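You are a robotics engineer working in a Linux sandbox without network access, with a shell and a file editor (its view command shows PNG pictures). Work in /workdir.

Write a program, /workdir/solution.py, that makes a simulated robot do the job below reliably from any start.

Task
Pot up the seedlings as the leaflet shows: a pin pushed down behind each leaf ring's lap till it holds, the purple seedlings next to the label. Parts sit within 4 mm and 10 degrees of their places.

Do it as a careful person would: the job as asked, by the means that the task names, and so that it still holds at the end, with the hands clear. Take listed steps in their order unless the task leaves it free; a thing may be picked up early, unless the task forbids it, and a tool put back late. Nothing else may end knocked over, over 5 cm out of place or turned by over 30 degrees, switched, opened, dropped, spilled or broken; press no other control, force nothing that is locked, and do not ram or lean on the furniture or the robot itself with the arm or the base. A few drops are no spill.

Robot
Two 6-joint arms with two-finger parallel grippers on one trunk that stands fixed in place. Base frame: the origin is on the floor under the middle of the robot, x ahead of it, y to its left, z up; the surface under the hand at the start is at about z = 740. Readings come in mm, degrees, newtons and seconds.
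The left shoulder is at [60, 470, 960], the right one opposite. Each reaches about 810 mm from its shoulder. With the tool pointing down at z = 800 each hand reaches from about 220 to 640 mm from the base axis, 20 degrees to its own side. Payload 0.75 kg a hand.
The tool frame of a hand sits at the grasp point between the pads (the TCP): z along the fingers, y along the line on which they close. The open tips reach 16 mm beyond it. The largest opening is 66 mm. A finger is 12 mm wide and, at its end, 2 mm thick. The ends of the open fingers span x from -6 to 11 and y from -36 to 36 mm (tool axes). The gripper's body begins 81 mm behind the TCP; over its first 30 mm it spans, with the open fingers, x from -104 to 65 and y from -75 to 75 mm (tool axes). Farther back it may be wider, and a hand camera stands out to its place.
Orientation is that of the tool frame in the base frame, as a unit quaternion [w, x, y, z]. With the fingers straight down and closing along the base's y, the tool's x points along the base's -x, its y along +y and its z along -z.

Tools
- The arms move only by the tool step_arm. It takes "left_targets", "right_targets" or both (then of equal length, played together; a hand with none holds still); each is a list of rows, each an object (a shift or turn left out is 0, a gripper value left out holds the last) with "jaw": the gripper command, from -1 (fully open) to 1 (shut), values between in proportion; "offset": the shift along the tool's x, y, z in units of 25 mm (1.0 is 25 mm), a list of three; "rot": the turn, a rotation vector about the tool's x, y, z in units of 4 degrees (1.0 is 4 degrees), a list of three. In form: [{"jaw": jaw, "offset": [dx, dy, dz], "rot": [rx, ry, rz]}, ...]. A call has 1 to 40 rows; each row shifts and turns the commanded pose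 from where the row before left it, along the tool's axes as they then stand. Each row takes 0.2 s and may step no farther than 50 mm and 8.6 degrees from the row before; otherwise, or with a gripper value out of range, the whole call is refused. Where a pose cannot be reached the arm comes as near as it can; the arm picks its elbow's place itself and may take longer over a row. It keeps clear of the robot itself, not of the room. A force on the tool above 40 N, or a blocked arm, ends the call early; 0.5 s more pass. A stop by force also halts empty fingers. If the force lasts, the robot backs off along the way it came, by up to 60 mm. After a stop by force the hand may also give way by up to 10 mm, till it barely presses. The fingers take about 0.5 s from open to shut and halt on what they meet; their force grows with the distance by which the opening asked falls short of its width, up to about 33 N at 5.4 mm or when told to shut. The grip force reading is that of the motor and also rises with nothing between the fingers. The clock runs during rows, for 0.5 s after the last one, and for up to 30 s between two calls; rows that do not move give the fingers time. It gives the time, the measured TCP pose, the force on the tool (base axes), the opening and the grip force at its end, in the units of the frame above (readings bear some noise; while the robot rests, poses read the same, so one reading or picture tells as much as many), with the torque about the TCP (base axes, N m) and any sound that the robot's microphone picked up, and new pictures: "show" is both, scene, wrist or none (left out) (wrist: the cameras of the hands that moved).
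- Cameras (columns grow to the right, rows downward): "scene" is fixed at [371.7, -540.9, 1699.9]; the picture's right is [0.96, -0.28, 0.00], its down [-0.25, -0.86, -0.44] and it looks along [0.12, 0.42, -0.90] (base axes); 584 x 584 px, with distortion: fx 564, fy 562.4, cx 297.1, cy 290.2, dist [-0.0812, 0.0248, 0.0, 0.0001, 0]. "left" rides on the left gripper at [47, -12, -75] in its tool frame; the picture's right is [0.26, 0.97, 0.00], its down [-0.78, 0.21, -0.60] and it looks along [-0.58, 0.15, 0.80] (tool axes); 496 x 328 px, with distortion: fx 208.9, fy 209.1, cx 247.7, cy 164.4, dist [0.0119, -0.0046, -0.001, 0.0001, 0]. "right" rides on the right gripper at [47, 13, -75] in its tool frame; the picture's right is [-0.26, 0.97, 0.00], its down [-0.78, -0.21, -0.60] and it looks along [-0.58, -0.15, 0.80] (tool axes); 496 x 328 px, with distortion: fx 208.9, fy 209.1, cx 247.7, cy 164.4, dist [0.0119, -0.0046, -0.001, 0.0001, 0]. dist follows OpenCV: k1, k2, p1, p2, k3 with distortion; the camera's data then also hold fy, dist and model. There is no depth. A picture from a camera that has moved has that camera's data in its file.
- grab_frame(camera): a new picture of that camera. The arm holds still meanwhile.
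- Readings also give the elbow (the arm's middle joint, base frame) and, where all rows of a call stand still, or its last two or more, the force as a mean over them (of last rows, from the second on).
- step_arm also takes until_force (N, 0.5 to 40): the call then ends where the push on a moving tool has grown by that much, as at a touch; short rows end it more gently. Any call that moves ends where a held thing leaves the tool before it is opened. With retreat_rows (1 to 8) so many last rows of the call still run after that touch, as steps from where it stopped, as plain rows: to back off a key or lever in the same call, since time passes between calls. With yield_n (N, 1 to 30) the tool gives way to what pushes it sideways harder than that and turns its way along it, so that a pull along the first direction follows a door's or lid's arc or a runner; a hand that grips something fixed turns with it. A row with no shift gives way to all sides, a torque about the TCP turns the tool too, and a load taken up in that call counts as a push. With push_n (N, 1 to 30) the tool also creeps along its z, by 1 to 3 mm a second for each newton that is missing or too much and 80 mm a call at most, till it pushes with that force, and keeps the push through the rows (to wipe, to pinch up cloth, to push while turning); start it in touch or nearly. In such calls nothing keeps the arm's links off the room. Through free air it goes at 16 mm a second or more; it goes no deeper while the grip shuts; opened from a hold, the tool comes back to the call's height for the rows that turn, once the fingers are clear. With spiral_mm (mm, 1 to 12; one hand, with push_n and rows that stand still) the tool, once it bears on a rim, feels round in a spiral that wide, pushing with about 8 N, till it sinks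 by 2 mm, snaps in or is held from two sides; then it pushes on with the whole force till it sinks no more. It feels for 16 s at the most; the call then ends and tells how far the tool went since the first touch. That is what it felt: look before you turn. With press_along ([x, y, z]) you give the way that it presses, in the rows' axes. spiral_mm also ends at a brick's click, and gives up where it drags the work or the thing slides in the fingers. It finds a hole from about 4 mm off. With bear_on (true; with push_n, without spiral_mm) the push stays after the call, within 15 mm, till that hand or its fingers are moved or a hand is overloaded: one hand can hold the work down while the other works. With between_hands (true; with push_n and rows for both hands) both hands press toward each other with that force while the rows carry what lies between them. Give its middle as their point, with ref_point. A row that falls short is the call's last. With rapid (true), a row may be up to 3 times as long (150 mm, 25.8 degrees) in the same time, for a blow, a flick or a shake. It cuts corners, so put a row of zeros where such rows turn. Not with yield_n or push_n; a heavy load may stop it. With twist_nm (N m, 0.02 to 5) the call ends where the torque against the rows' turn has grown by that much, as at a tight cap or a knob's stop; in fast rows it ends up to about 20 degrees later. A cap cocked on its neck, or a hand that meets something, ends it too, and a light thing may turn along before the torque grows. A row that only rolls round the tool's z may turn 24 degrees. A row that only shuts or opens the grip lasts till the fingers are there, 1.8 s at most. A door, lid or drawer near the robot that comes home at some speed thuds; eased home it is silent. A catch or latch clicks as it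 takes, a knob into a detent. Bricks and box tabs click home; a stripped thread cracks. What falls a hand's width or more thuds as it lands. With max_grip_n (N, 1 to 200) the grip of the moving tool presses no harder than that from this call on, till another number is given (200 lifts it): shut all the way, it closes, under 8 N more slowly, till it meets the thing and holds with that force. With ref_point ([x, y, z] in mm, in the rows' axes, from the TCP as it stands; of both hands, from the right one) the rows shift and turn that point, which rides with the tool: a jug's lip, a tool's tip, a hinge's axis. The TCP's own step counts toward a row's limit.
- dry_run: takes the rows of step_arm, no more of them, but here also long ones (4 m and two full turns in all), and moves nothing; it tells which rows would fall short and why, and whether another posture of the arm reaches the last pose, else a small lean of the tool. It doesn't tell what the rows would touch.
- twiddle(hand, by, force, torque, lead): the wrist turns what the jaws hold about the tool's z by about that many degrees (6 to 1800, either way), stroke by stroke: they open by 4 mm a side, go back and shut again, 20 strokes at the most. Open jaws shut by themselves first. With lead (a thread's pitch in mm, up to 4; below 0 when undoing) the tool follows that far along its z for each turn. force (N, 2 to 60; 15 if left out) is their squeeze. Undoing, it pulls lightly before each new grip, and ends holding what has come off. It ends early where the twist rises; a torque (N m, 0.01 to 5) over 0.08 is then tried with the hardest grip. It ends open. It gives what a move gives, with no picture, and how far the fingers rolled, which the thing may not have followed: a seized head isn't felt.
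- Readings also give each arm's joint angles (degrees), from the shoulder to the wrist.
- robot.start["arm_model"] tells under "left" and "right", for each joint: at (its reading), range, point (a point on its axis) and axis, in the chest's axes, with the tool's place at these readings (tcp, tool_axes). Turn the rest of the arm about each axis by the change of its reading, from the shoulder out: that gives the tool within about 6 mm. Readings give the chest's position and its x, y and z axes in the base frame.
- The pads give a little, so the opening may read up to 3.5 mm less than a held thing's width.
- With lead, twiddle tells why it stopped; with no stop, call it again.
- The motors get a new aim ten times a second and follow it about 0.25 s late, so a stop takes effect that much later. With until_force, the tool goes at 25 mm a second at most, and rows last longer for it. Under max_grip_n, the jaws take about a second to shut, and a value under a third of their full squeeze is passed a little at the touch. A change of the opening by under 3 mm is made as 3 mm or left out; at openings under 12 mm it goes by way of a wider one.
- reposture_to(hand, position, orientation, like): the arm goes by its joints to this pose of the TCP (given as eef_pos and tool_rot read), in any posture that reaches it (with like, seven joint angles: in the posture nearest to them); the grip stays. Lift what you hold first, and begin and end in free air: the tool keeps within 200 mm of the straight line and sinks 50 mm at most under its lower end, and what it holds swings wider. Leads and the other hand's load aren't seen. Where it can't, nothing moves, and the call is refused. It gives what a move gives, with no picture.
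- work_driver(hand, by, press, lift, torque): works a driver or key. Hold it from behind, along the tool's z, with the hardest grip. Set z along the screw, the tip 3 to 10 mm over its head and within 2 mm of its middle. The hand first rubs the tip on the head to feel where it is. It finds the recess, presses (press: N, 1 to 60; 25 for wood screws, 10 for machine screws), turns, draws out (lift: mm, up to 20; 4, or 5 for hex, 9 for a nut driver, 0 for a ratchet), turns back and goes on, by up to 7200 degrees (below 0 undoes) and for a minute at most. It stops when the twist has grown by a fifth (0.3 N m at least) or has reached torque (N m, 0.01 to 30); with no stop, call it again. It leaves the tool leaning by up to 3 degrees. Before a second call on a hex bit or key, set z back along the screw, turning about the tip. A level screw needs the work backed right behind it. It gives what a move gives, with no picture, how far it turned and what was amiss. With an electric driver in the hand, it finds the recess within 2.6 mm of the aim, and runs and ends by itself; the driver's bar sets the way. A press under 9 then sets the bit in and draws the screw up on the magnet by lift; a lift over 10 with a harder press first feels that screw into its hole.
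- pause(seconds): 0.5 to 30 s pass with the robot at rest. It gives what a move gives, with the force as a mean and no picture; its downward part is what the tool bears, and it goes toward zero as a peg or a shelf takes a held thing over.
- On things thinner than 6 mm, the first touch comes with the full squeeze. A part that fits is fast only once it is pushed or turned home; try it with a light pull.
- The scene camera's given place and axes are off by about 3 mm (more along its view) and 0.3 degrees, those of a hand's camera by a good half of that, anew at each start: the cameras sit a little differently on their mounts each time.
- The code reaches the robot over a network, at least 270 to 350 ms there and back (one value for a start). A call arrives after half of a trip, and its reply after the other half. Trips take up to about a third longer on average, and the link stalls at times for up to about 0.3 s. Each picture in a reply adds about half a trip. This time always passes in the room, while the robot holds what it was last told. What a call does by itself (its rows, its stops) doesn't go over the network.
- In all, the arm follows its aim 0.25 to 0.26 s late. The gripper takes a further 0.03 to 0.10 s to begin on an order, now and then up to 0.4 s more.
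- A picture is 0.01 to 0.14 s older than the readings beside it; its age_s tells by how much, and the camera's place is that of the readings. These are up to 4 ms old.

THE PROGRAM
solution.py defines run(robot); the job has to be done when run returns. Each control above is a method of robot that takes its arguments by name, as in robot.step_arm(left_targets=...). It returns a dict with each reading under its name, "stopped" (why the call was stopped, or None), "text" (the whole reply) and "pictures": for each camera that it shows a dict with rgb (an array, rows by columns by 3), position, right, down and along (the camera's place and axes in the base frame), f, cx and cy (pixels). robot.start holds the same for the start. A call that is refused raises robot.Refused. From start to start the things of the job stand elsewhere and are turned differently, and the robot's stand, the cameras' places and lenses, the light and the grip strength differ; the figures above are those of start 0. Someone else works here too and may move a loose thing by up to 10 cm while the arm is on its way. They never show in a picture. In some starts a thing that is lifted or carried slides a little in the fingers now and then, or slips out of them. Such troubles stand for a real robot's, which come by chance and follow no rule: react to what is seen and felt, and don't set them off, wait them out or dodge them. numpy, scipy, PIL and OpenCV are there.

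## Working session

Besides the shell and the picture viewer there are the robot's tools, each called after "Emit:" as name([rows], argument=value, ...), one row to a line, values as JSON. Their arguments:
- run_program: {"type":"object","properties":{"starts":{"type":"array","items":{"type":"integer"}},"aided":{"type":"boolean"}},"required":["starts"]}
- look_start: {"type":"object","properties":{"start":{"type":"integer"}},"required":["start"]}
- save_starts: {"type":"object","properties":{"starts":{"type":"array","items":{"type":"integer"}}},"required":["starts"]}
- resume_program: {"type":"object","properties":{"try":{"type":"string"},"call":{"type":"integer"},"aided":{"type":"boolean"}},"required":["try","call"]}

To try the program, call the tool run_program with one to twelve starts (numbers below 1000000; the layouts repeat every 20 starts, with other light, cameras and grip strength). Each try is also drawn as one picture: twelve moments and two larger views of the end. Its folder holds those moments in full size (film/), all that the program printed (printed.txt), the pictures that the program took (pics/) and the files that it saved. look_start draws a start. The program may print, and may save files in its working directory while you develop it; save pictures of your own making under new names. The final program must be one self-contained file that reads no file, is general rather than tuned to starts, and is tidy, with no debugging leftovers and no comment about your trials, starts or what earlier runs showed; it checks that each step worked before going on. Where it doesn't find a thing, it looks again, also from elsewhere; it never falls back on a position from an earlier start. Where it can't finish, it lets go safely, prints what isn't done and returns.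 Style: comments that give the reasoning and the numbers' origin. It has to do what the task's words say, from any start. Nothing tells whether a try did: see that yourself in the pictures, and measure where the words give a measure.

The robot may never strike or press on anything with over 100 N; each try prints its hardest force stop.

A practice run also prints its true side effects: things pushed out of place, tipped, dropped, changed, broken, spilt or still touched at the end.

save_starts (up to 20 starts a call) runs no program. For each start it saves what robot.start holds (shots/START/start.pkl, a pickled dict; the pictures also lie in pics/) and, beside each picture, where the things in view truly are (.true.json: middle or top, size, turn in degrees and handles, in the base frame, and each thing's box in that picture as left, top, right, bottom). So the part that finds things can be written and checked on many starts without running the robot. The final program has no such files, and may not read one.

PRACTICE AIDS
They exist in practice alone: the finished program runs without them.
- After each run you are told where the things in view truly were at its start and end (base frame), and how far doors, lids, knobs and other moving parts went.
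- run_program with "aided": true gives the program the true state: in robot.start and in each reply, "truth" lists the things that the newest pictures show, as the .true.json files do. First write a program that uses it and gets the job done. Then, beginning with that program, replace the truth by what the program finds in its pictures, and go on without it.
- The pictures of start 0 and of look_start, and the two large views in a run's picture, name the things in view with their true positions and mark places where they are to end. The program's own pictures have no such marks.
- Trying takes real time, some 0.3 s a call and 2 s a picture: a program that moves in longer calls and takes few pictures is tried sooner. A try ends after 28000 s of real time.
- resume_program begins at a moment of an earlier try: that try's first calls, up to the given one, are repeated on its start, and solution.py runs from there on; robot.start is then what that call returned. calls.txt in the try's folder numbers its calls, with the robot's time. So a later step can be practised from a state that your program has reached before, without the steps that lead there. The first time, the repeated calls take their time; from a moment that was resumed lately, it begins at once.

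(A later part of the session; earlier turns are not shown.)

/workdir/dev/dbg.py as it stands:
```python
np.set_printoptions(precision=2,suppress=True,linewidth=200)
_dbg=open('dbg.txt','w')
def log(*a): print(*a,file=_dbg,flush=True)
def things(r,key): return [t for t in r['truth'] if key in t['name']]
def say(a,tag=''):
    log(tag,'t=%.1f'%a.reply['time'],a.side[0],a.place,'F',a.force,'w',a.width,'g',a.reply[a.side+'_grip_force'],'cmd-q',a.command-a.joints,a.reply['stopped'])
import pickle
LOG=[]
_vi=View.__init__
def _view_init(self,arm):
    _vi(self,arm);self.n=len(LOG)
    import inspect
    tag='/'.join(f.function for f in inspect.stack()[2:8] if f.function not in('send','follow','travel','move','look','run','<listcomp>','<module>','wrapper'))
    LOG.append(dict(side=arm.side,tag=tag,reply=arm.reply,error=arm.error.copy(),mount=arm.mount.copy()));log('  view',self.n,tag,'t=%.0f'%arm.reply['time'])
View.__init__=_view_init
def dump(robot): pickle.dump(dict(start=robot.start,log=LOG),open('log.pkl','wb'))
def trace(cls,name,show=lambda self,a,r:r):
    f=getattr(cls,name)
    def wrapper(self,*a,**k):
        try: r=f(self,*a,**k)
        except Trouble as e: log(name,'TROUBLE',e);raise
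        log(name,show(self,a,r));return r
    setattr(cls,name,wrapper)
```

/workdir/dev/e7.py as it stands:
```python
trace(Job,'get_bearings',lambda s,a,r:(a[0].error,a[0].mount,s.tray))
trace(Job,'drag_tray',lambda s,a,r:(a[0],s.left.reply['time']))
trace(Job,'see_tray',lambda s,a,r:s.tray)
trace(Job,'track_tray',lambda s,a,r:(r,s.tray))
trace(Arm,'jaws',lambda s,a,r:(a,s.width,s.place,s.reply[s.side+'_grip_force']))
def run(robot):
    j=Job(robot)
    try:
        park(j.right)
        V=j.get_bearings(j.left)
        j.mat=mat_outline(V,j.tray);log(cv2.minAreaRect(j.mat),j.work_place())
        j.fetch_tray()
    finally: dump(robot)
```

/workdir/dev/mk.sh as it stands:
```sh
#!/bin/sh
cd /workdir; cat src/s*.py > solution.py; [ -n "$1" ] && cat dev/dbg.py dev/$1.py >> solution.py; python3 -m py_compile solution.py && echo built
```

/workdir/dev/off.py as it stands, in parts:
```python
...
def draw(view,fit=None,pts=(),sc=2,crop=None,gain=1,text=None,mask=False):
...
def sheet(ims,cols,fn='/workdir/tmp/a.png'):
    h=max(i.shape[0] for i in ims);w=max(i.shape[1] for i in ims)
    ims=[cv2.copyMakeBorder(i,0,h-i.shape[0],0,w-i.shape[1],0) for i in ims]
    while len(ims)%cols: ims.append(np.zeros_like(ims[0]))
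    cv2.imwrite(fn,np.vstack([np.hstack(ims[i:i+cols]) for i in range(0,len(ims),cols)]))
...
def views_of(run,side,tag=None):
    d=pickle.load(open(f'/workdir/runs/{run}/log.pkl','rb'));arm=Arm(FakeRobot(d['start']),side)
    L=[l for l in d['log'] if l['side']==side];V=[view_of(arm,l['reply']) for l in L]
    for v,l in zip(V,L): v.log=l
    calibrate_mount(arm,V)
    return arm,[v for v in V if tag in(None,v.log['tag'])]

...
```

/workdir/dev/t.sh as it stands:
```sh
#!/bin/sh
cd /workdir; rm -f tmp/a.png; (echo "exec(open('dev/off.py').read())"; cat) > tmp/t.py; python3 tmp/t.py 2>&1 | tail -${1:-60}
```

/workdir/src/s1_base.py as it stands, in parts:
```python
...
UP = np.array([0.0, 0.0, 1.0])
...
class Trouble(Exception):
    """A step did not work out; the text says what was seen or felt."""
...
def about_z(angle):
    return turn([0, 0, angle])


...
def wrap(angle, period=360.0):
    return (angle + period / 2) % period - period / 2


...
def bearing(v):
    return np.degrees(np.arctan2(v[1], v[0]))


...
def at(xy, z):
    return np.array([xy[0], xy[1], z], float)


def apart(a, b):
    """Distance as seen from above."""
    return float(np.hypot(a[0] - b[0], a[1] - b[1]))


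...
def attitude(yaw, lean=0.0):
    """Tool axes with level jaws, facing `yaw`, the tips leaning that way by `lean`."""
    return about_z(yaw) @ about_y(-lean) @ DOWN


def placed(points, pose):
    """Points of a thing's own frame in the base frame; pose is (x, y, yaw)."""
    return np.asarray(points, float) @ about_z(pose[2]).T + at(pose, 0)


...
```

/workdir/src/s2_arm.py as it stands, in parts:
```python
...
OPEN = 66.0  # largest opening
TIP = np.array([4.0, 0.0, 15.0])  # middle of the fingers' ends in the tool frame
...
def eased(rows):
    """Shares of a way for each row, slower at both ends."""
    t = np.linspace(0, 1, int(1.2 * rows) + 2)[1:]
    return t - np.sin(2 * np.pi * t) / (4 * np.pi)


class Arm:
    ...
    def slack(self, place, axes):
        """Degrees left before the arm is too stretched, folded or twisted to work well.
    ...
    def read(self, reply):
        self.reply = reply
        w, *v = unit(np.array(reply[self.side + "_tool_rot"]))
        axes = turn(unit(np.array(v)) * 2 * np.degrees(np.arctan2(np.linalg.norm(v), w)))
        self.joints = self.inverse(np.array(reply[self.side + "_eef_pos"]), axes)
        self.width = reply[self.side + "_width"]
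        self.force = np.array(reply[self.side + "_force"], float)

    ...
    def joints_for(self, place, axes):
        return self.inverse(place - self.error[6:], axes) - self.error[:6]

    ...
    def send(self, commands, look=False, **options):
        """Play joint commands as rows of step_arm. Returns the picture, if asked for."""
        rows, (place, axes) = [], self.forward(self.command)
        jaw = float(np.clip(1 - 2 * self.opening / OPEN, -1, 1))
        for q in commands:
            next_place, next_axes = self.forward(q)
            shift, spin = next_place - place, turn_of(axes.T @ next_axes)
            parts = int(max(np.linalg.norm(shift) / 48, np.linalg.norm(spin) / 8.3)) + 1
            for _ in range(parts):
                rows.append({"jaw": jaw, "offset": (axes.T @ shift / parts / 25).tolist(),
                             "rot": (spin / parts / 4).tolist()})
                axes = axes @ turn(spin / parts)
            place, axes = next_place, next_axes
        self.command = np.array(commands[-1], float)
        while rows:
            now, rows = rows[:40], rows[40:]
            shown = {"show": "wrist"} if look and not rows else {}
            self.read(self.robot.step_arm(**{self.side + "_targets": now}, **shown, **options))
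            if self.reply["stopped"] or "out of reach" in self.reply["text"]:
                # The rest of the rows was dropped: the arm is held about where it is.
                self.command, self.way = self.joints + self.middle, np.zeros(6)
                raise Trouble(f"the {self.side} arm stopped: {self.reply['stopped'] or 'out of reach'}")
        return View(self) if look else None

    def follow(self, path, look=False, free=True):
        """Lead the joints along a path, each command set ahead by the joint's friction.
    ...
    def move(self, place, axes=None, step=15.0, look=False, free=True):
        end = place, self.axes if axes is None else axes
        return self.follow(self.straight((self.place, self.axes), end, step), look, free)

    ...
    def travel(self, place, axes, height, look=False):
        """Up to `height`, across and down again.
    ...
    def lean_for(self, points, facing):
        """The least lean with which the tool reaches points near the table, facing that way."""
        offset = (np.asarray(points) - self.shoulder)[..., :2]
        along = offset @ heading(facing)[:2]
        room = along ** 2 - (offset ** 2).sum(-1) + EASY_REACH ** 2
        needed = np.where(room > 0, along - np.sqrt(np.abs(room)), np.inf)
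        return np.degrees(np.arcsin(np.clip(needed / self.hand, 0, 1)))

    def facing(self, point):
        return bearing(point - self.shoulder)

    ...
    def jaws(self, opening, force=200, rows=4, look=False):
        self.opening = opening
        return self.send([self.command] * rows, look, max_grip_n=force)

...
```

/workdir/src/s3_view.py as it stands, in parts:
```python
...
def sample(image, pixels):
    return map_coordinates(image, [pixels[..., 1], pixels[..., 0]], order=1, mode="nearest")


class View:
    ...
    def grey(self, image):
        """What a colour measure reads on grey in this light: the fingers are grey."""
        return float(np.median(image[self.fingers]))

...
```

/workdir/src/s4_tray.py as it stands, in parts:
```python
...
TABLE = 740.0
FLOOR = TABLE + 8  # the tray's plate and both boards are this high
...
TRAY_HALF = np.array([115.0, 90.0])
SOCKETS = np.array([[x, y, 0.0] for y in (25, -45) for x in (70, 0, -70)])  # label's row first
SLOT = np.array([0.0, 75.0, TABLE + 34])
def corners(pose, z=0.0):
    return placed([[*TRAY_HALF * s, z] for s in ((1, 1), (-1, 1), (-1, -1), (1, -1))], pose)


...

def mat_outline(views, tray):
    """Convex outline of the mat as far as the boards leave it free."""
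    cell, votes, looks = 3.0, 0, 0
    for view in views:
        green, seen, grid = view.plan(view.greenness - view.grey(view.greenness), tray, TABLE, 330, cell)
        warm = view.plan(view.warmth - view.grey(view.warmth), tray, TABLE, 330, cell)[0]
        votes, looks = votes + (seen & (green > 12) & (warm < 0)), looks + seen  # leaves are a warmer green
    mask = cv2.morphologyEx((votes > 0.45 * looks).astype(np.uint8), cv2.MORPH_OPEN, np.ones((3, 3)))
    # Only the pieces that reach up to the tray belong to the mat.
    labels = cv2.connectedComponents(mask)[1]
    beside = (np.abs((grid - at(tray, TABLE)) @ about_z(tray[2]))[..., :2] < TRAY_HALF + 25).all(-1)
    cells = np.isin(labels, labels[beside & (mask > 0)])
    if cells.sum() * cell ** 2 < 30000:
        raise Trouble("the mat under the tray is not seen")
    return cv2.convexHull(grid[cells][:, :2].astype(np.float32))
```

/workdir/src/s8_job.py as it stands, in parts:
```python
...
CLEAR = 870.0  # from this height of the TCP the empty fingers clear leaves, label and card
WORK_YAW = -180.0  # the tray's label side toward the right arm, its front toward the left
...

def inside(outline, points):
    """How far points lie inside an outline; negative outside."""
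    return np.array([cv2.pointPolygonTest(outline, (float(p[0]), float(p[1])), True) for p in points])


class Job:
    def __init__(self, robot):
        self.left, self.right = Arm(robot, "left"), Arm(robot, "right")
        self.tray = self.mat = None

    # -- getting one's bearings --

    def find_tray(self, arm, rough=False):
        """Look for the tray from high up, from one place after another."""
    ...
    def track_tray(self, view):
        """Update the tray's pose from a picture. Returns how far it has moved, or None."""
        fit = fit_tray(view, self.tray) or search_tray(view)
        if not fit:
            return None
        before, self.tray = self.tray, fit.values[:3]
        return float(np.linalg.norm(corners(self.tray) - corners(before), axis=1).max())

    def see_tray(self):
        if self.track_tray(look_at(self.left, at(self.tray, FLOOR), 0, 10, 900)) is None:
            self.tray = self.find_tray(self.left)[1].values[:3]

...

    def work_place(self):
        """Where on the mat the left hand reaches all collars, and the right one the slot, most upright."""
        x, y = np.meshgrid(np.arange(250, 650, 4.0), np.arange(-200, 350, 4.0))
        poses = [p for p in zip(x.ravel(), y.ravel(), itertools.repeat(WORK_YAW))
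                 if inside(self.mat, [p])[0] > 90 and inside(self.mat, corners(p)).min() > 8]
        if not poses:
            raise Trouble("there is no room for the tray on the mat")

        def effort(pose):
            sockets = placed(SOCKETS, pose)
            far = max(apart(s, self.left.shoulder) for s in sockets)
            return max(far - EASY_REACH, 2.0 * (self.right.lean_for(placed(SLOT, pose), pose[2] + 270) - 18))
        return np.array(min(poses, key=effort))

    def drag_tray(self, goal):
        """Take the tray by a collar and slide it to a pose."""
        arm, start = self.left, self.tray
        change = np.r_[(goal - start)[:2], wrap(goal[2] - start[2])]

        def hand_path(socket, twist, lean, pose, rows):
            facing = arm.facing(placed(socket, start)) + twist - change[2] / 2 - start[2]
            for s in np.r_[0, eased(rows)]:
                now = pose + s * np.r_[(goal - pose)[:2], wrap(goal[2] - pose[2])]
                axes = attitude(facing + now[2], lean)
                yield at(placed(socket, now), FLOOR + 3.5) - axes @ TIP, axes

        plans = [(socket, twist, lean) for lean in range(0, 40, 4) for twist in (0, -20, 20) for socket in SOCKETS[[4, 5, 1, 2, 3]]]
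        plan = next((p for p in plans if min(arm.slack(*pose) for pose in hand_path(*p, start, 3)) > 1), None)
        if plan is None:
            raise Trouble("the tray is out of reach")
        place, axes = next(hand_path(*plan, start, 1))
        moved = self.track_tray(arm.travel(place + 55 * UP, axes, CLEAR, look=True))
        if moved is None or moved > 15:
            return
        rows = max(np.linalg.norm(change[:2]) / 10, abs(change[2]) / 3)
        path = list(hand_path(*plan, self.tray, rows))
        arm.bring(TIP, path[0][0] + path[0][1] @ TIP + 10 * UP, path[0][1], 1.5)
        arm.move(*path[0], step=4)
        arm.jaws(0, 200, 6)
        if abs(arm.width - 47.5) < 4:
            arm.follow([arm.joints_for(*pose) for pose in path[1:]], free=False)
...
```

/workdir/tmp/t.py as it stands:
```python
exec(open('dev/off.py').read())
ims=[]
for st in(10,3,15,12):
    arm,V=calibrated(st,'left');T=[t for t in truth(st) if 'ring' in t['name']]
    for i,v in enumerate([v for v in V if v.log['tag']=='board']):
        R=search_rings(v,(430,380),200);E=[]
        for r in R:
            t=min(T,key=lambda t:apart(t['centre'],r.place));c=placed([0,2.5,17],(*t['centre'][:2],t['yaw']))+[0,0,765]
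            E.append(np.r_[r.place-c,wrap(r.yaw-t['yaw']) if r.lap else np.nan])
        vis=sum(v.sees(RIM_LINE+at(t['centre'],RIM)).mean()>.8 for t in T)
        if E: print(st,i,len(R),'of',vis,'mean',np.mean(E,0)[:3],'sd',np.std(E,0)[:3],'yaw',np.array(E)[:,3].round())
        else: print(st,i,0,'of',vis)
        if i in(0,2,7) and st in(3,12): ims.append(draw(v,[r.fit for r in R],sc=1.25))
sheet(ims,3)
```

Emit:
run_program(starts=[8,7])

```text
start 8: the program crashed; ended at 84 s after 25 calls; force stops 0; side effects: pot tray is still touched; picture: runs/011_start8/film.png
truly, at the start (base frame, mm): black potting tray middle [530.0, -12.0, 757.0], turned -101.0 degrees; rolled leaf ring middle [361.0, 370.0, 765.0], turned -77.0 degrees; green plug seedling middle [399.0, -222.0, 789.0], turned -95.0 degrees; rolled leaf ring middle [359.0, 294.0, 765.0], turned -132.0 degrees; green plug seedling middle [506.0, -313.0, 789.0], turned -95.0 degrees; rolled leaf ring middle [445.0, 366.0, 765.0], turned -32.0 degrees; green plug seedling middle [384.0, -382.0, 789.0], turned -95.0 degrees; rolled leaf ring middle [442.0, 290.0, 765.0], turned -87.0 degrees; purple plug seedling middle [522.0, -254.0, 789.0], turned -95.0 degrees; rolled leaf ring middle [527.0, 366.0, 765.0], turned -112.0 degrees; purple plug seedling middle [392.0, -302.0, 789.0], turned -95.0 degrees; rolled leaf ring middle [525.0, 286.0, 765.0], turned -57.0 degrees; purple plug seedling middle [499.0, -393.0, 789.0], turned -95.0 degrees; yellow row label middle [599.0, -301.0, 789.0], turned -95.0 degrees; parts board middle [476.0, -310.0, 754.0], turned -95.0 degrees; seed cloth middle [676.0, -501.0, 764.0], its own corners [[577.0, -481.0, 754.0], [651.0, -509.0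, 741.0], [769.0, -518.0, 741.0], [669.0, -460.0, 778.0]], 14% lying open
truly, at the end (base frame, mm): black potting tray middle [473.0, 41.0, 757.0], turned -127.0 degrees; rolled leaf ring middle [364.0, 382.0, 765.0], turned -76.0 degrees; green plug seedling middle [399.0, -222.0, 789.0], turned -95.0 degrees; rolled leaf ring middle [362.0, 307.0, 765.0], turned -131.0 degrees; green plug seedling middle [506.0, -313.0, 789.0], turned -95.0 degrees; rolled leaf ring middle [448.0, 379.0, 765.0], turned -31.0 degrees; green plug seedling middle [384.0, -382.0, 789.0], turned -95.0 degrees; rolled leaf ring middle [445.0, 303.0, 765.0], turned -86.0 degrees; purple plug seedling middle [522.0, -254.0, 789.0], turned -95.0 degrees; rolled leaf ring middle [530.0, 380.0, 765.0], turned -112.0 degrees; purple plug seedling middle [392.0, -302.0, 789.0], turned -95.0 degrees; rolled leaf ring middle [528.0, 299.0, 765.0], turned -56.0 degrees; purple plug seedling middle [499.0, -393.0, 789.0], turned -95.0 degrees; yellow row label middle [599.0, -301.0, 789.0], turned -95.0 degrees; palm rib pin middle [451.0, 228.0, 768.0], turned 179.0 degrees; palm rib pin middle [495.0, 227.0, 768.0], turned 179.0 degrees
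Traceback (most recent call last):
  File "solution.py", line 954, in run
    j.fetch_tray()
    ~~~~~~~~~~~~^^
  File "solution.py", line 915, in fetch_tray
    self.drag_tray(np.r_[middle, goal[2]])
    ~~~~~~~~~~~~~~^^^^^^^^^^^^^^^^^^^^^^^^
  File "solution.py", line 939, in wrapper
    try: r=f(self,*a,**k)
           ~^^^^^^^^^^^^^
  File "solution.py", line 897, in drag_tray
    arm.follow([arm.joints_for(*pose) for pose in path[1:]], free=False)
    ~~~~~~~~~~^^^^^^^^^^^^^^^^^^^^^^^^^^^^^^^^^^^^^^^^^^^^^^^^^^^^^^^^^^
  File "solution.py", line 232, in follow
    view = self.send(commands + [command] * (2 if look else 1), look)
  File "solution.py", line 215, in send
    raise Trouble(f"the {self.side} arm stopped: {self.reply['stopped'] or 'out of reach'}")
<run_path>.Trouble: the left arm stopped: stopped in row 29 (left hand): the held thing left the tool; the commanded pose is now the measured one

start 7: the program crashed; ended at 83 s after 25 calls; force stops 0; side effects: none; picture: runs/011_start7/film.png
truly, at the start (base frame, mm): black potting tray middle [519.0, 131.0, 757.0], turned -92.0 degrees; rolled leaf ring middle [365.0, 513.0, 765.0], turned -73.0 degrees; green plug seedling middle [395.0, -65.0, 789.0], turned -90.0 degrees; rolled leaf ring middle [368.0, 438.0, 765.0], turned -128.0 degrees; green plug seedling middle [510.0, -145.0, 789.0], turned -90.0 degrees; rolled leaf ring middle [449.0, 515.0, 765.0], turned -28.0 degrees; green plug seedling middle [395.0, -225.0, 789.0], turned -90.0 degrees; rolled leaf ring middle [450.0, 439.0, 765.0], turned -83.0 degrees; purple plug seedling middle [524.0, -83.0, 789.0], turned -62.0 degrees; rolled leaf ring middle [530.0, 521.0, 765.0], turned -108.0 degrees; purple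 plug seedling middle [395.0, -145.0, 789.0], turned -90.0 degrees; rolled leaf ring middle [534.0, 441.0, 765.0], turned -53.0 degrees; purple plug seedling middle [510.0, -225.0, 789.0], turned -90.0 degrees; yellow row label middle [601.0, -125.0, 789.0], turned -90.0 degrees; parts board middle [480.0, -145.0, 754.0], turned -90.0 degrees; parts board middle [487.0, 448.0, 786.0], turned -88.0 degrees
truly, at the end (base frame, mm): black potting tray middle [460.0, 188.0, 757.0], turned -126.0 degrees; rolled leaf ring middle [367.0, 524.0, 765.0], turned -73.0 degrees; green plug seedling middle [395.0, -65.0, 789.0], turned -90.0 degrees; rolled leaf ring middle [370.0, 449.0, 765.0], turned -128.0 degrees; green plug seedling middle [510.0, -145.0, 789.0], turned -90.0 degrees; green plug seedling middle [395.0, -225.0, 789.0], turned -90.0 degrees; rolled leaf ring middle [452.0, 449.0, 765.0], turned -83.0 degrees; purple plug seedling middle [524.0, -83.0, 789.0], turned -62.0 degrees; rolled leaf ring middle [533.0, 531.0, 765.0], turned -108.0 degrees; purple plug seedling middle [395.0, -145.0, 789.0], turned -90.0 degrees; rolled leaf ring middle [535.0, 450.0, 765.0], turned -54.0 degrees; purple plug seedling middle [510.0, -225.0, 789.0], turned -90.0 degrees; yellow row label middle [601.0, -125.0, 789.0], turned -90.0 degrees; palm rib pin middle [418.0, 374.0, 768.0], turned -178.0 degrees; palm rib pin middle [505.0, 376.0, 768.0], turned -178.0 degrees; parts board middle [489.0, 460.0, 786.0], turned -89.0 degrees
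Traceback (most recent call last):
  File "solution.py", line 954, in run
    j.fetch_tray()
    ~~~~~~~~~~~~^^
  File "solution.py", line 915, in fetch_tray
    self.drag_tray(np.r_[middle, goal[2]])
    ~~~~~~~~~~~~~~^^^^^^^^^^^^^^^^^^^^^^^^
  File "solution.py", line 939, in wrapper
    try: r=f(self,*a,**k)
           ~^^^^^^^^^^^^^
  File "solution.py", line 897, in drag_tray
    arm.follow([arm.joints_for(*pose) for pose in path[1:]], free=False)
    ~~~~~~~~~~^^^^^^^^^^^^^^^^^^^^^^^^^^^^^^^^^^^^^^^^^^^^^^^^^^^^^^^^^^
  File "solution.py", line 232, in follow
    view = self.send(commands + [command] * (2 if look else 1), look)
  File "solution.py", line 215, in send
    raise Trouble(f"the {self.side} arm stopped: {self.reply['stopped'] or 'out of reach'}")
<run_path>.Trouble: the left arm stopped: stopped in row 23 (left hand): the held thing left the tool; the commanded pose is now the measured one
```

```bash
cd /workdir; for d in $(ls -d runs/* | tail -2); do echo $d; grep -v '^  view' $d/dbg.txt | cut -c1-260; done
```

```text
runs/011_start7
get_bearings (array([ 0.28, -0.16, -0.03, -2.43,  0.13,  3.14,  3.17,  3.84, -5.43]), array([ 46.08, -11.62, -76.01]), array([519.1 , 129.26, -92.86]))
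((489.21978759765625, 144.21987915039062), (369.299072265625, 375.2988586425781), 89.50178527832031) [ 442.  120. -180.]
track_tray (0.5405621154011785, array([519.09, 128.93, -92.97]))
jaws ((0, 200, 6), 47.1, array([478.13, 128.84, 765.9 ]), 32.8)
jaws ((66.0,), 65.8, array([424.36, 161.66, 767.68]), 0.1)
drag_tray (array([467.  , 164.  , -92.86]), 61.8)
track_tray (9.866784965665065, array([466.23, 160.37, -95.56]))
see_tray [466.23 160.37 -95.56]
track_tray (0.46579582585002366, array([465.88, 160.35, -95.5 ]))
jaws ((0, 200, 6), 47.3, array([427.57, 163.99, 767.64]), 33.2)
drag_tray TROUBLE the left arm stopped: stopped in row 23 (left hand): the held thing left the tool; the commanded pose is now the measured one
runs/011_start8
get_bearings (array([-0.15,  0.24,  0.25,  1.24, -0.62,  2.61, -2.52, -0.86, -2.27]), array([ 48.06, -11.36, -78.92]), array([ 528.44,   -9.56, -101.56]))
((487.7270812988281, -2.0713653564453125), (372.30657958984375, 373.8868408203125), 89.48844146728516) [ 430.   80. -180.]
track_tray (0.37413942013960827, array([ 528.12,   -9.68, -101.55]))
jaws ((0, 200, 6), 47.2, array([498.82,  66.55, 765.19]), 24.8)
jaws ((66.0,), 66.0, array([425.63,  84.58, 766.96]), 0.2)
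drag_tray (array([ 455.  ,    8.  , -101.56]), 57.9)
track_tray (31.397091230770542, array([469.98,  15.58, -95.82]))
see_tray [469.98  15.58 -95.82]
track_tray (0.6277000671502247, array([469.96,  15.36, -95.64]))
jaws ((0, 200, 6), 47.7, array([430.64,  17.13, 768.55]), 25.0)
drag_tray TROUBLE the left arm stopped: stopped in row 29 (left hand): the held thing left the tool; the commanded pose is now the measured one
```

```bash
cd /workdir && ls src runs/011_start8 && tail -8 runs/011_start8/calls.txt | cut -c1-200
```

```text
runs/011_start8:
calls.txt
dbg.txt
film
film.png
log.pkl
pics
printed.txt
solution.py

src:
s1_base.py
s2_arm.py
s3_view.py
s4_tray.py
s5_ring.py
s8_job.py
18 65.6 s step_arm
19 68.1 s step_arm
20 69.6 s step_arm
21 71.1 s step_arm
22 72.6 s step_arm
23 74.3 s step_arm
24 76.6 s step_arm
25 83.6 s step_arm
```

View /workdir/runs/011_start8/film.png

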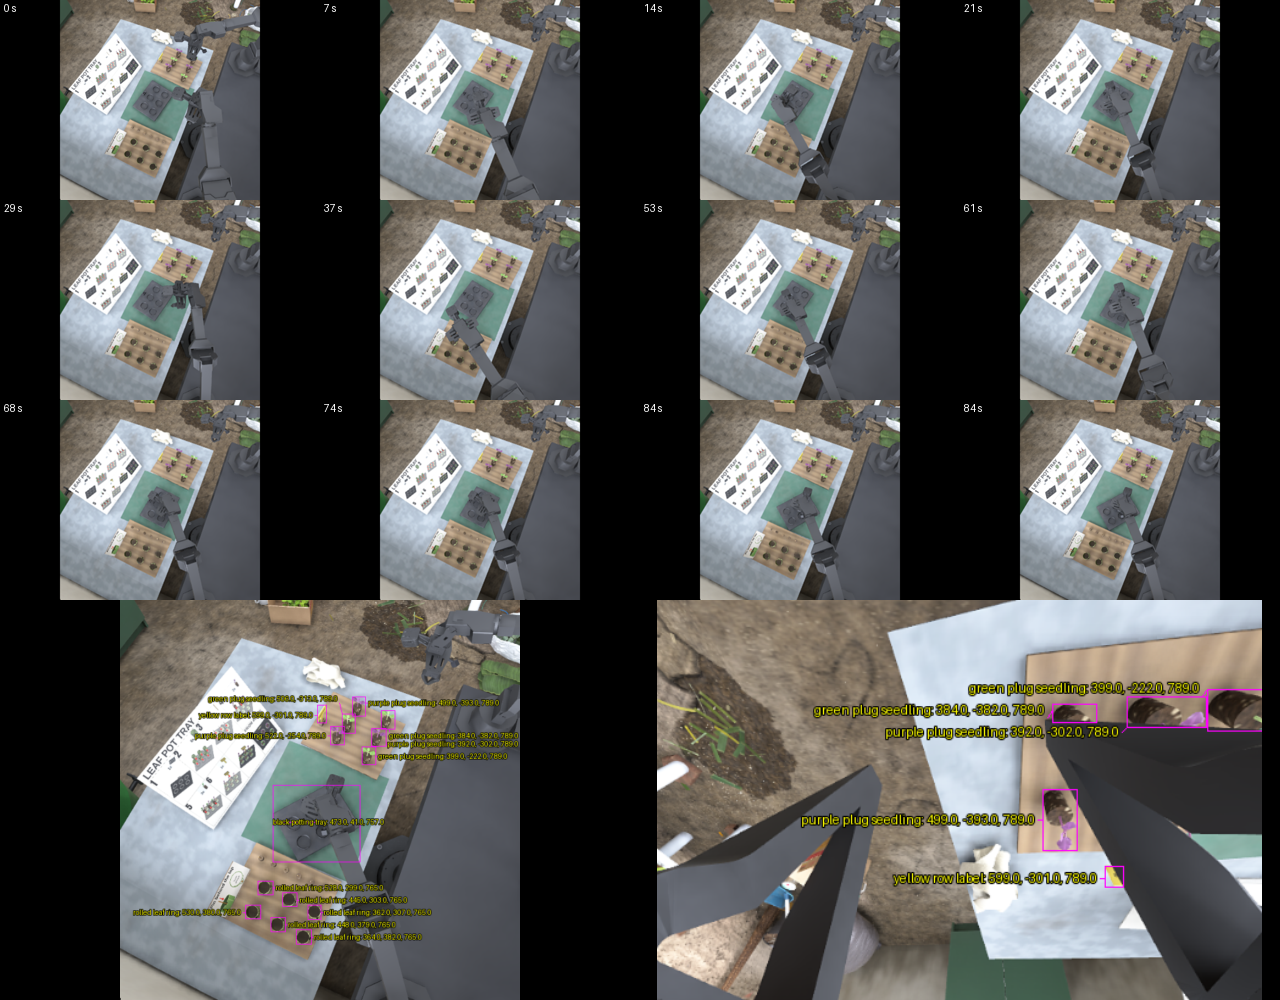

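```bash
cd /workdir && python3 - <<'E'
s=open('src/s4_tray.py').read()
s=s[:s.index("def mat_outline")]+'''class Mat:
    """Map of the mat as far as the boards leave it free. The tray is kept on it, and so on the table."""

    CELL = 3.0

    def __init__(self, views, tray):
        mat = wood = looks = 0
        for view in views:
            green, seen, self.grid = view.plan(view.greenness - view.grey(view.greenness), tray, TABLE, 330, self.CELL)
            warm = view.plan(view.warmth - view.grey(view.warmth), tray, TABLE, 330, self.CELL)[0]
            mat = mat + (seen & (green > 12) & (warm < 0))  # leaves are a warmer green
            wood, looks = wood + (seen & (green < -5) & (warm > 15)), looks + seen
        mat, wood = (cv2.morphologyEx((votes > 0.45 * looks).astype(np.uint8), cv2.MORPH_OPEN, np.ones((size, size)))
                     for votes, size in ((mat, 3), (wood, 7)))
        # Only the green patches that reach up to the tray are mat; it goes on under the tray.
        labels = cv2.connectedComponents(mat)[1]
        beside = (np.abs((self.grid - at(tray, TABLE)) @ about_z(tray[2]))[..., :2] < TRAY_HALF + 25).all(-1)
        cells = cv2.findNonZero(np.isin(labels, labels[beside & (mat > 0)]).astype(np.uint8))
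        if cells is None or len(cells) * self.CELL ** 2 < 30000:
            raise Trouble("the mat under the tray is not seen")
        free = cv2.fillConvexPoly(np.zeros_like(mat), cv2.convexHull(cells), 1) * (1 - wood)
        self.room_map = cv2.distanceTransform(free, cv2.DIST_L2, 5) * self.CELL

    def room(self, points):
        """How far points are from the mat's edge or a board."""
        return sample(self.room_map, (np.asarray(points)[..., :2] - self.grid[0, 0, :2])[..., ::-1] / self.CELL)

    def places(self, least):
        return self.grid[self.room_map >= least]


'''
open('src/s4_tray.py','w').write(s)
s=open('src/s8_job.py').read()
a=s.index("def inside(");b=s.index("class Job:");s=s[:a]+s[b:]
s=s[:s.index("    def work_place")]+'''    def work_place(self):
        """Where on the mat the left hand reaches all collars, and the right one the slot, most upright."""
        middles, outline = self.mat.places(90), corners((0, 0, WORK_YAW))
        edge = np.concatenate([np.linspace(a, b, 8) for a, b in zip(outline, np.roll(outline, 1, 0))])
        middles = middles[self.mat.room(middles[:, None] + edge).min(1) > 10]
        if not len(middles):
            raise Trouble("there is no room for the tray on the mat")
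        sockets = middles[:, None] + placed(SOCKETS, (0, 0, WORK_YAW))
        left = self.left.lean_for(sockets, self.left.facing(middles.mean(0))).max(1)
        right = self.right.lean_for(middles + placed(SLOT, (0, 0, WORK_YAW)), WORK_YAW + 270)
        # Pins want an upright hand more than the label does.
        effort = np.maximum(left, (right - 12) / 2) + 0.01 * middles[:, 0]
        return np.r_[middles[effort.argmin(), :2], WORK_YAW]

    def drag_tray(self, goals):
        """Slide the tray through some poses, a finger hooked into each of two neighbouring collars.

        A single round collar would twist in the fingers.
        """
        arm = self.left

        def hand_path(between, facing, lean, rows_each):
            poses = [self.tray]
            for goal in goals:
                change = np.r_[(goal - poses[-1])[:2], wrap(goal[2] - poses[-1][2])]
                rows = rows_each * max(np.linalg.norm(change[:2]) / 10, abs(change[2]) / 3)
                poses += list(poses[-1] + np.outer(eased(rows), change))
            turned = [attitude(pose[2] + facing, lean) for pose in poses]
            return [(at(placed(between, pose), FLOOR + 3) - axes @ TIP, axes) for pose, axes in zip(poses, turned)]

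        pairs = [((SOCKETS[a] + SOCKETS[b]) / 2, bearing(SOCKETS[a] - SOCKETS[b]) + side)
                 for a, b in ((1, 4), (4, 5), (1, 2), (3, 4), (0, 1), (2, 5)) for side in (90, -90)]
        plan = next(((*pair, lean) for lean in range(0, 40, 4) for pair in pairs
                     if all(arm.slack(*pose) > 1 for pose in hand_path(*pair, lean, 0.1))), None)
        if plan is None:
            raise Trouble("the tray is out of reach")
        place, axes = hand_path(*plan, 0)[0]
        moved = self.track_tray(arm.travel(place + 55 * UP, axes, CLEAR, look=True))
        if moved is None or moved > 15:
            return
        path = hand_path(*plan, 1)
        arm.move(*path[0], step=8)
        arm.jaws(0, 20, 8)
        if abs(arm.width - 31) < 4:  # the collars' bores are 30 mm apart
            arm.follow([arm.joints_for(*pose) for pose in path[1:]], free=False)
            self.tray = goals[-1]
        arm.jaws(OPEN)

    def fetch_tray(self):
        """Bring the tray within reach. It is turned where the mat has most room."""
        goal = self.work_place()
        roomy = self.mat.places(min(self.mat.room_map.max() - 3, np.hypot(*TRAY_HALF) + 18))
        middle = roomy[np.linalg.norm(roomy[:, :2] - goal[:2], axis=1).argmin(), :2]
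        for _ in range(8):
            twist = abs(wrap(goal[2] - self.tray[2]))
            if twist < 6 and apart(goal, self.tray) < 10:
                return
            self.drag_tray([goal] if twist < 15 else [np.r_[middle, self.tray[2]], np.r_[middle, goal[2]]])
            self.see_tray()
        raise Trouble("the tray does not follow the hand")


'''
open('src/s8_job.py','w').write(s)
s=open('src/s2_arm.py').read()
s=s.replace('''                # The rest of the rows was dropped: the arm is held about where it is.
                self.command, self.way = self.joints + self.middle, np.zeros(6)''','''                # The rest of the rows was dropped, and the arm is now told to stay where it is.
                self.command, self.way = self.joints.copy(), np.zeros(6)''')
open('src/s2_arm.py','w').write(s)
s=open('dev/e7.py').read().replace("mat_outline(V,j.tray);log(cv2.minAreaRect(j.mat),j.work_place())","Mat(V,j.tray);log(j.mat.room_map.max(),j.work_place());cv2.imwrite('mat.png',j.mat.room_map)").replace("    finally:","    except Trouble as e: log('TROUBLE',e)\n    finally:")
open('dev/e7.py','w').write(s)
E
cat > dev/last.sh <<'E'
#!/bin/sh
# print dbg of the newest run call
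cd /workdir; n=$(ls runs | tail -1 | cut -d_ -f1); for d in runs/${n}_*; do echo == $d; grep -v '^  view' $d/dbg.txt | grep -E "${1:-.}" | sed 's/array//g;s/np.float64//g' | cut -c1-${3:-220} | tail -${2:-40}; done
E
chmod +x dev/last.sh; dev/mk.sh e7
```

```text
built
```

Emit:
run_program(starts=[8,7])

```text
start 8: the program ran to its end; ended at 92 s after 23 calls; force stops 0; side effects: none; picture: runs/012_start8/film.png
truly, at the start (base frame, mm): black potting tray middle [530.0, -12.0, 757.0], turned -101.0 degrees; rolled leaf ring middle [361.0, 370.0, 765.0], turned -77.0 degrees; green plug seedling middle [399.0, -222.0, 789.0], turned -95.0 degrees; rolled leaf ring middle [359.0, 294.0, 765.0], turned -132.0 degrees; green plug seedling middle [506.0, -313.0, 789.0], turned -95.0 degrees; rolled leaf ring middle [445.0, 366.0, 765.0], turned -32.0 degrees; green plug seedling middle [384.0, -382.0, 789.0], turned -95.0 degrees; rolled leaf ring middle [442.0, 290.0, 765.0], turned -87.0 degrees; purple plug seedling middle [522.0, -254.0, 789.0], turned -95.0 degrees; rolled leaf ring middle [527.0, 366.0, 765.0], turned -112.0 degrees; purple plug seedling middle [392.0, -302.0, 789.0], turned -95.0 degrees; rolled leaf ring middle [525.0, 286.0, 765.0], turned -57.0 degrees; purple plug seedling middle [499.0, -393.0, 789.0], turned -95.0 degrees; yellow row label middle [599.0, -301.0, 789.0], turned -95.0 degrees; parts board middle [476.0, -310.0, 754.0], turned -95.0 degrees; seed cloth middle [676.0, -501.0, 764.0], its own corners [[577.0, -481.0, 754.0], [651.0, -509.0, 741.0], [769.0, -518.0, 741.0], [669.0, -460.0, 778.0]], 14% lying open
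truly, at the end (base frame, mm): black potting tray middle [429.0, 67.0, 757.0], turned -179.0 degrees; rolled leaf ring middle [361.0, 370.0, 765.0], turned -77.0 degrees; green plug seedling middle [399.0, -222.0, 789.0], turned -95.0 degrees; rolled leaf ring middle [359.0, 294.0, 765.0], turned -132.0 degrees; green plug seedling middle [506.0, -313.0, 789.0], turned -95.0 degrees; rolled leaf ring middle [445.0, 366.0, 765.0], turned -32.0 degrees; green plug seedling middle [384.0, -382.0, 789.0], turned -95.0 degrees; rolled leaf ring middle [442.0, 290.0, 765.0], turned -87.0 degrees; purple plug seedling middle [522.0, -254.0, 789.0], turned -95.0 degrees; rolled leaf ring middle [527.0, 366.0, 765.0], turned -112.0 degrees; purple plug seedling middle [392.0, -302.0, 789.0], turned -95.0 degrees; rolled leaf ring middle [525.0, 286.0, 765.0], turned -57.0 degrees; purple plug seedling middle [499.0, -393.0, 789.0], turned -95.0 degrees; yellow row label middle [599.0, -301.0, 789.0], turned -95.0 degrees; palm rib pin middle [447.0, 213.0, 768.0], turned 178.0 degrees; palm rib pin middle [491.0, 211.0, 768.0], turned 178.0 degrees
[ WARN:0@26.873] global loadsave.cpp:1063 imwrite_ Unsupported depth image for selected encoder is fallbacked to CV_8U.

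start 7: the program ran to its end; ended at 94 s after 23 calls; force stops 0; side effects: none; picture: runs/012_start7/film.png
truly, at the start (base frame, mm): black potting tray middle [519.0, 131.0, 757.0], turned -92.0 degrees; rolled leaf ring middle [365.0, 513.0, 765.0], turned -73.0 degrees; green plug seedling middle [395.0, -65.0, 789.0], turned -90.0 degrees; rolled leaf ring middle [368.0, 438.0, 765.0], turned -128.0 degrees; green plug seedling middle [510.0, -145.0, 789.0], turned -90.0 degrees; rolled leaf ring middle [449.0, 515.0, 765.0], turned -28.0 degrees; green plug seedling middle [395.0, -225.0, 789.0], turned -90.0 degrees; rolled leaf ring middle [450.0, 439.0, 765.0], turned -83.0 degrees; purple plug seedling middle [524.0, -83.0, 789.0], turned -62.0 degrees; rolled leaf ring middle [530.0, 521.0, 765.0], turned -108.0 degrees; purple plug seedling middle [395.0, -145.0, 789.0], turned -90.0 degrees; rolled leaf ring middle [534.0, 441.0, 765.0], turned -53.0 degrees; purple plug seedling middle [510.0, -225.0, 789.0], turned -90.0 degrees; yellow row label middle [601.0, -125.0, 789.0], turned -90.0 degrees; parts board middle [480.0, -145.0, 754.0], turned -90.0 degrees; parts board middle [487.0, 448.0, 786.0], turned -88.0 degrees
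truly, at the end (base frame, mm): black potting tray middle [445.0, 109.0, 757.0], turned -179.0 degrees; rolled leaf ring middle [365.0, 513.0, 765.0], turned -73.0 degrees; green plug seedling middle [395.0, -65.0, 789.0], turned -90.0 degrees; rolled leaf ring middle [368.0, 438.0, 765.0], turned -128.0 degrees; green plug seedling middle [510.0, -145.0, 789.0], turned -90.0 degrees; rolled leaf ring middle [449.0, 515.0, 765.0], turned -28.0 degrees; green plug seedling middle [395.0, -225.0, 789.0], turned -90.0 degrees; rolled leaf ring middle [450.0, 439.0, 765.0], turned -83.0 degrees; purple plug seedling middle [524.0, -83.0, 789.0], turned -62.0 degrees; purple plug seedling middle [395.0, -145.0, 789.0], turned -90.0 degrees; purple plug seedling middle [510.0, -225.0, 789.0], turned -90.0 degrees; yellow row label middle [601.0, -125.0, 789.0], turned -90.0 degrees; parts board middle [487.0, 448.0, 786.0], turned -88.0 degrees; parts board middle [480.0, -145.0, 754.0], turned -90.0 degrees; leaflet middle [836.0, 183.0, 873.0], turned -95.0 degrees; seed cloth middle [676.0, -351.0, 764.0], its own corners [[577.0, -331.0, 754.0], [651.0, -359.0, 741.0], [769.0, -368.0, 741.0], [669.0, -310.0, 778.0]], 14% lying open
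[ WARN:0@27.072] global loadsave.cpp:1063 imwrite_ Unsupported depth image for selected encoder is fallbacked to CV_8U.
```

```bash
cd /workdir && dev/last.sh
```

```text
== runs/012_start7
get_bearings (([ 0.28, -0.11, -0.04, -2.45,  0.11,  3.19,  3.2 ,  3.96, -4.93]), ([ 46.08, -11.63, -76.02]), ([519.04, 129.25, -92.94]))
174.0 [ 444.04  111.25 -180.  ]
track_tray (0.6658952229763623, ([518.49, 129.07, -92.9 ]))
jaws ((0, 20, 8), 31.5, ([508.59, 133.72, 765.51]), 19.4)
jaws ((66.0,), 66.0, ([474.74, 153.98, 765.66]), 0.0)
drag_tray ([([468.04, 141.25, -92.94]), ([ 468.04,  141.25, -180.  ])], 69.7)
track_tray (15.567088895106425, ([ 473.68,  145.39, -176.57]))
see_tray [ 473.68  145.39 -176.57]
track_tray (0.7638990320767134, ([ 473.22,  145.24, -176.69]))
jaws ((0, 20, 8), 32.0, ([474.28, 155.01, 765.23]), 19.1)
jaws ((66.0,), 65.8, ([446.82, 117.32, 765.79]), 0.0)
drag_tray ([([ 444.04,  111.25, -180.  ])], 89.3)
track_tray (4.227783448568065, ([ 444.77,  107.66, -179.76]))
see_tray [ 444.77  107.66 -179.76]
== runs/012_start8
get_bearings (([-0.15,  0.22,  0.28,  1.26, -0.67,  2.59, -2.66, -0.79, -2.39]), ([ 48.05, -11.37, -78.89]), ([ 528.54,   -9.51, -101.53]))
178.7721 [ 429.54   71.49 -180.  ]
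track_tray (0.3702178646244399, ([ 528.23,   -9.45, -101.55]))
jaws ((0, 20, 8), 31.6, ([491.07,  33.91, 766.37]), 19.4)
jaws ((66.0,), 65.8, ([501.54,  56.39, 770.7 ]), 0.1)
drag_tray ([([ 462.54,   11.49, -101.53]), ([ 462.54,   11.49, -180.  ])], 66.7)
track_tray (22.602324209073057, ([ 471.65,    7.74, -174.75]))
see_tray [ 471.65    7.74 -174.75]
track_tray (0.7971543257242092, ([ 471.42,    7.  , -174.74]))
jaws ((0, 20, 8), 31.5, ([432.44,  44.68, 764.97]), 20.1)
jaws ((66.0,), 66.0, ([393.19, 110.59, 765.91]), 0.0)
drag_tray ([([ 429.54,   71.49, -180.  ])], 86.9)
track_tray (3.5457760123527806, ([ 428.21,   68.22, -180.01]))
see_tray [ 428.21   68.22 -180.01]
```

```bash
cd /workdir && dev/t.sh <<'E'
ims=[]
for st in(10,3,15,12):
    arm,V=views_of(f'010_start{st}','left','board')
    ims+=[draw(V[1],sc=2.4,crop=(150,10,330,170)),draw(V[5],sc=2.4,crop=(170,20,350,180)),draw(V[6],sc=2.4,crop=(150,20,330,180)),draw(V[4],sc=2.4,crop=(300,20,480,180))]
sheet(ims,4)
E
```

```text
(no output)
```

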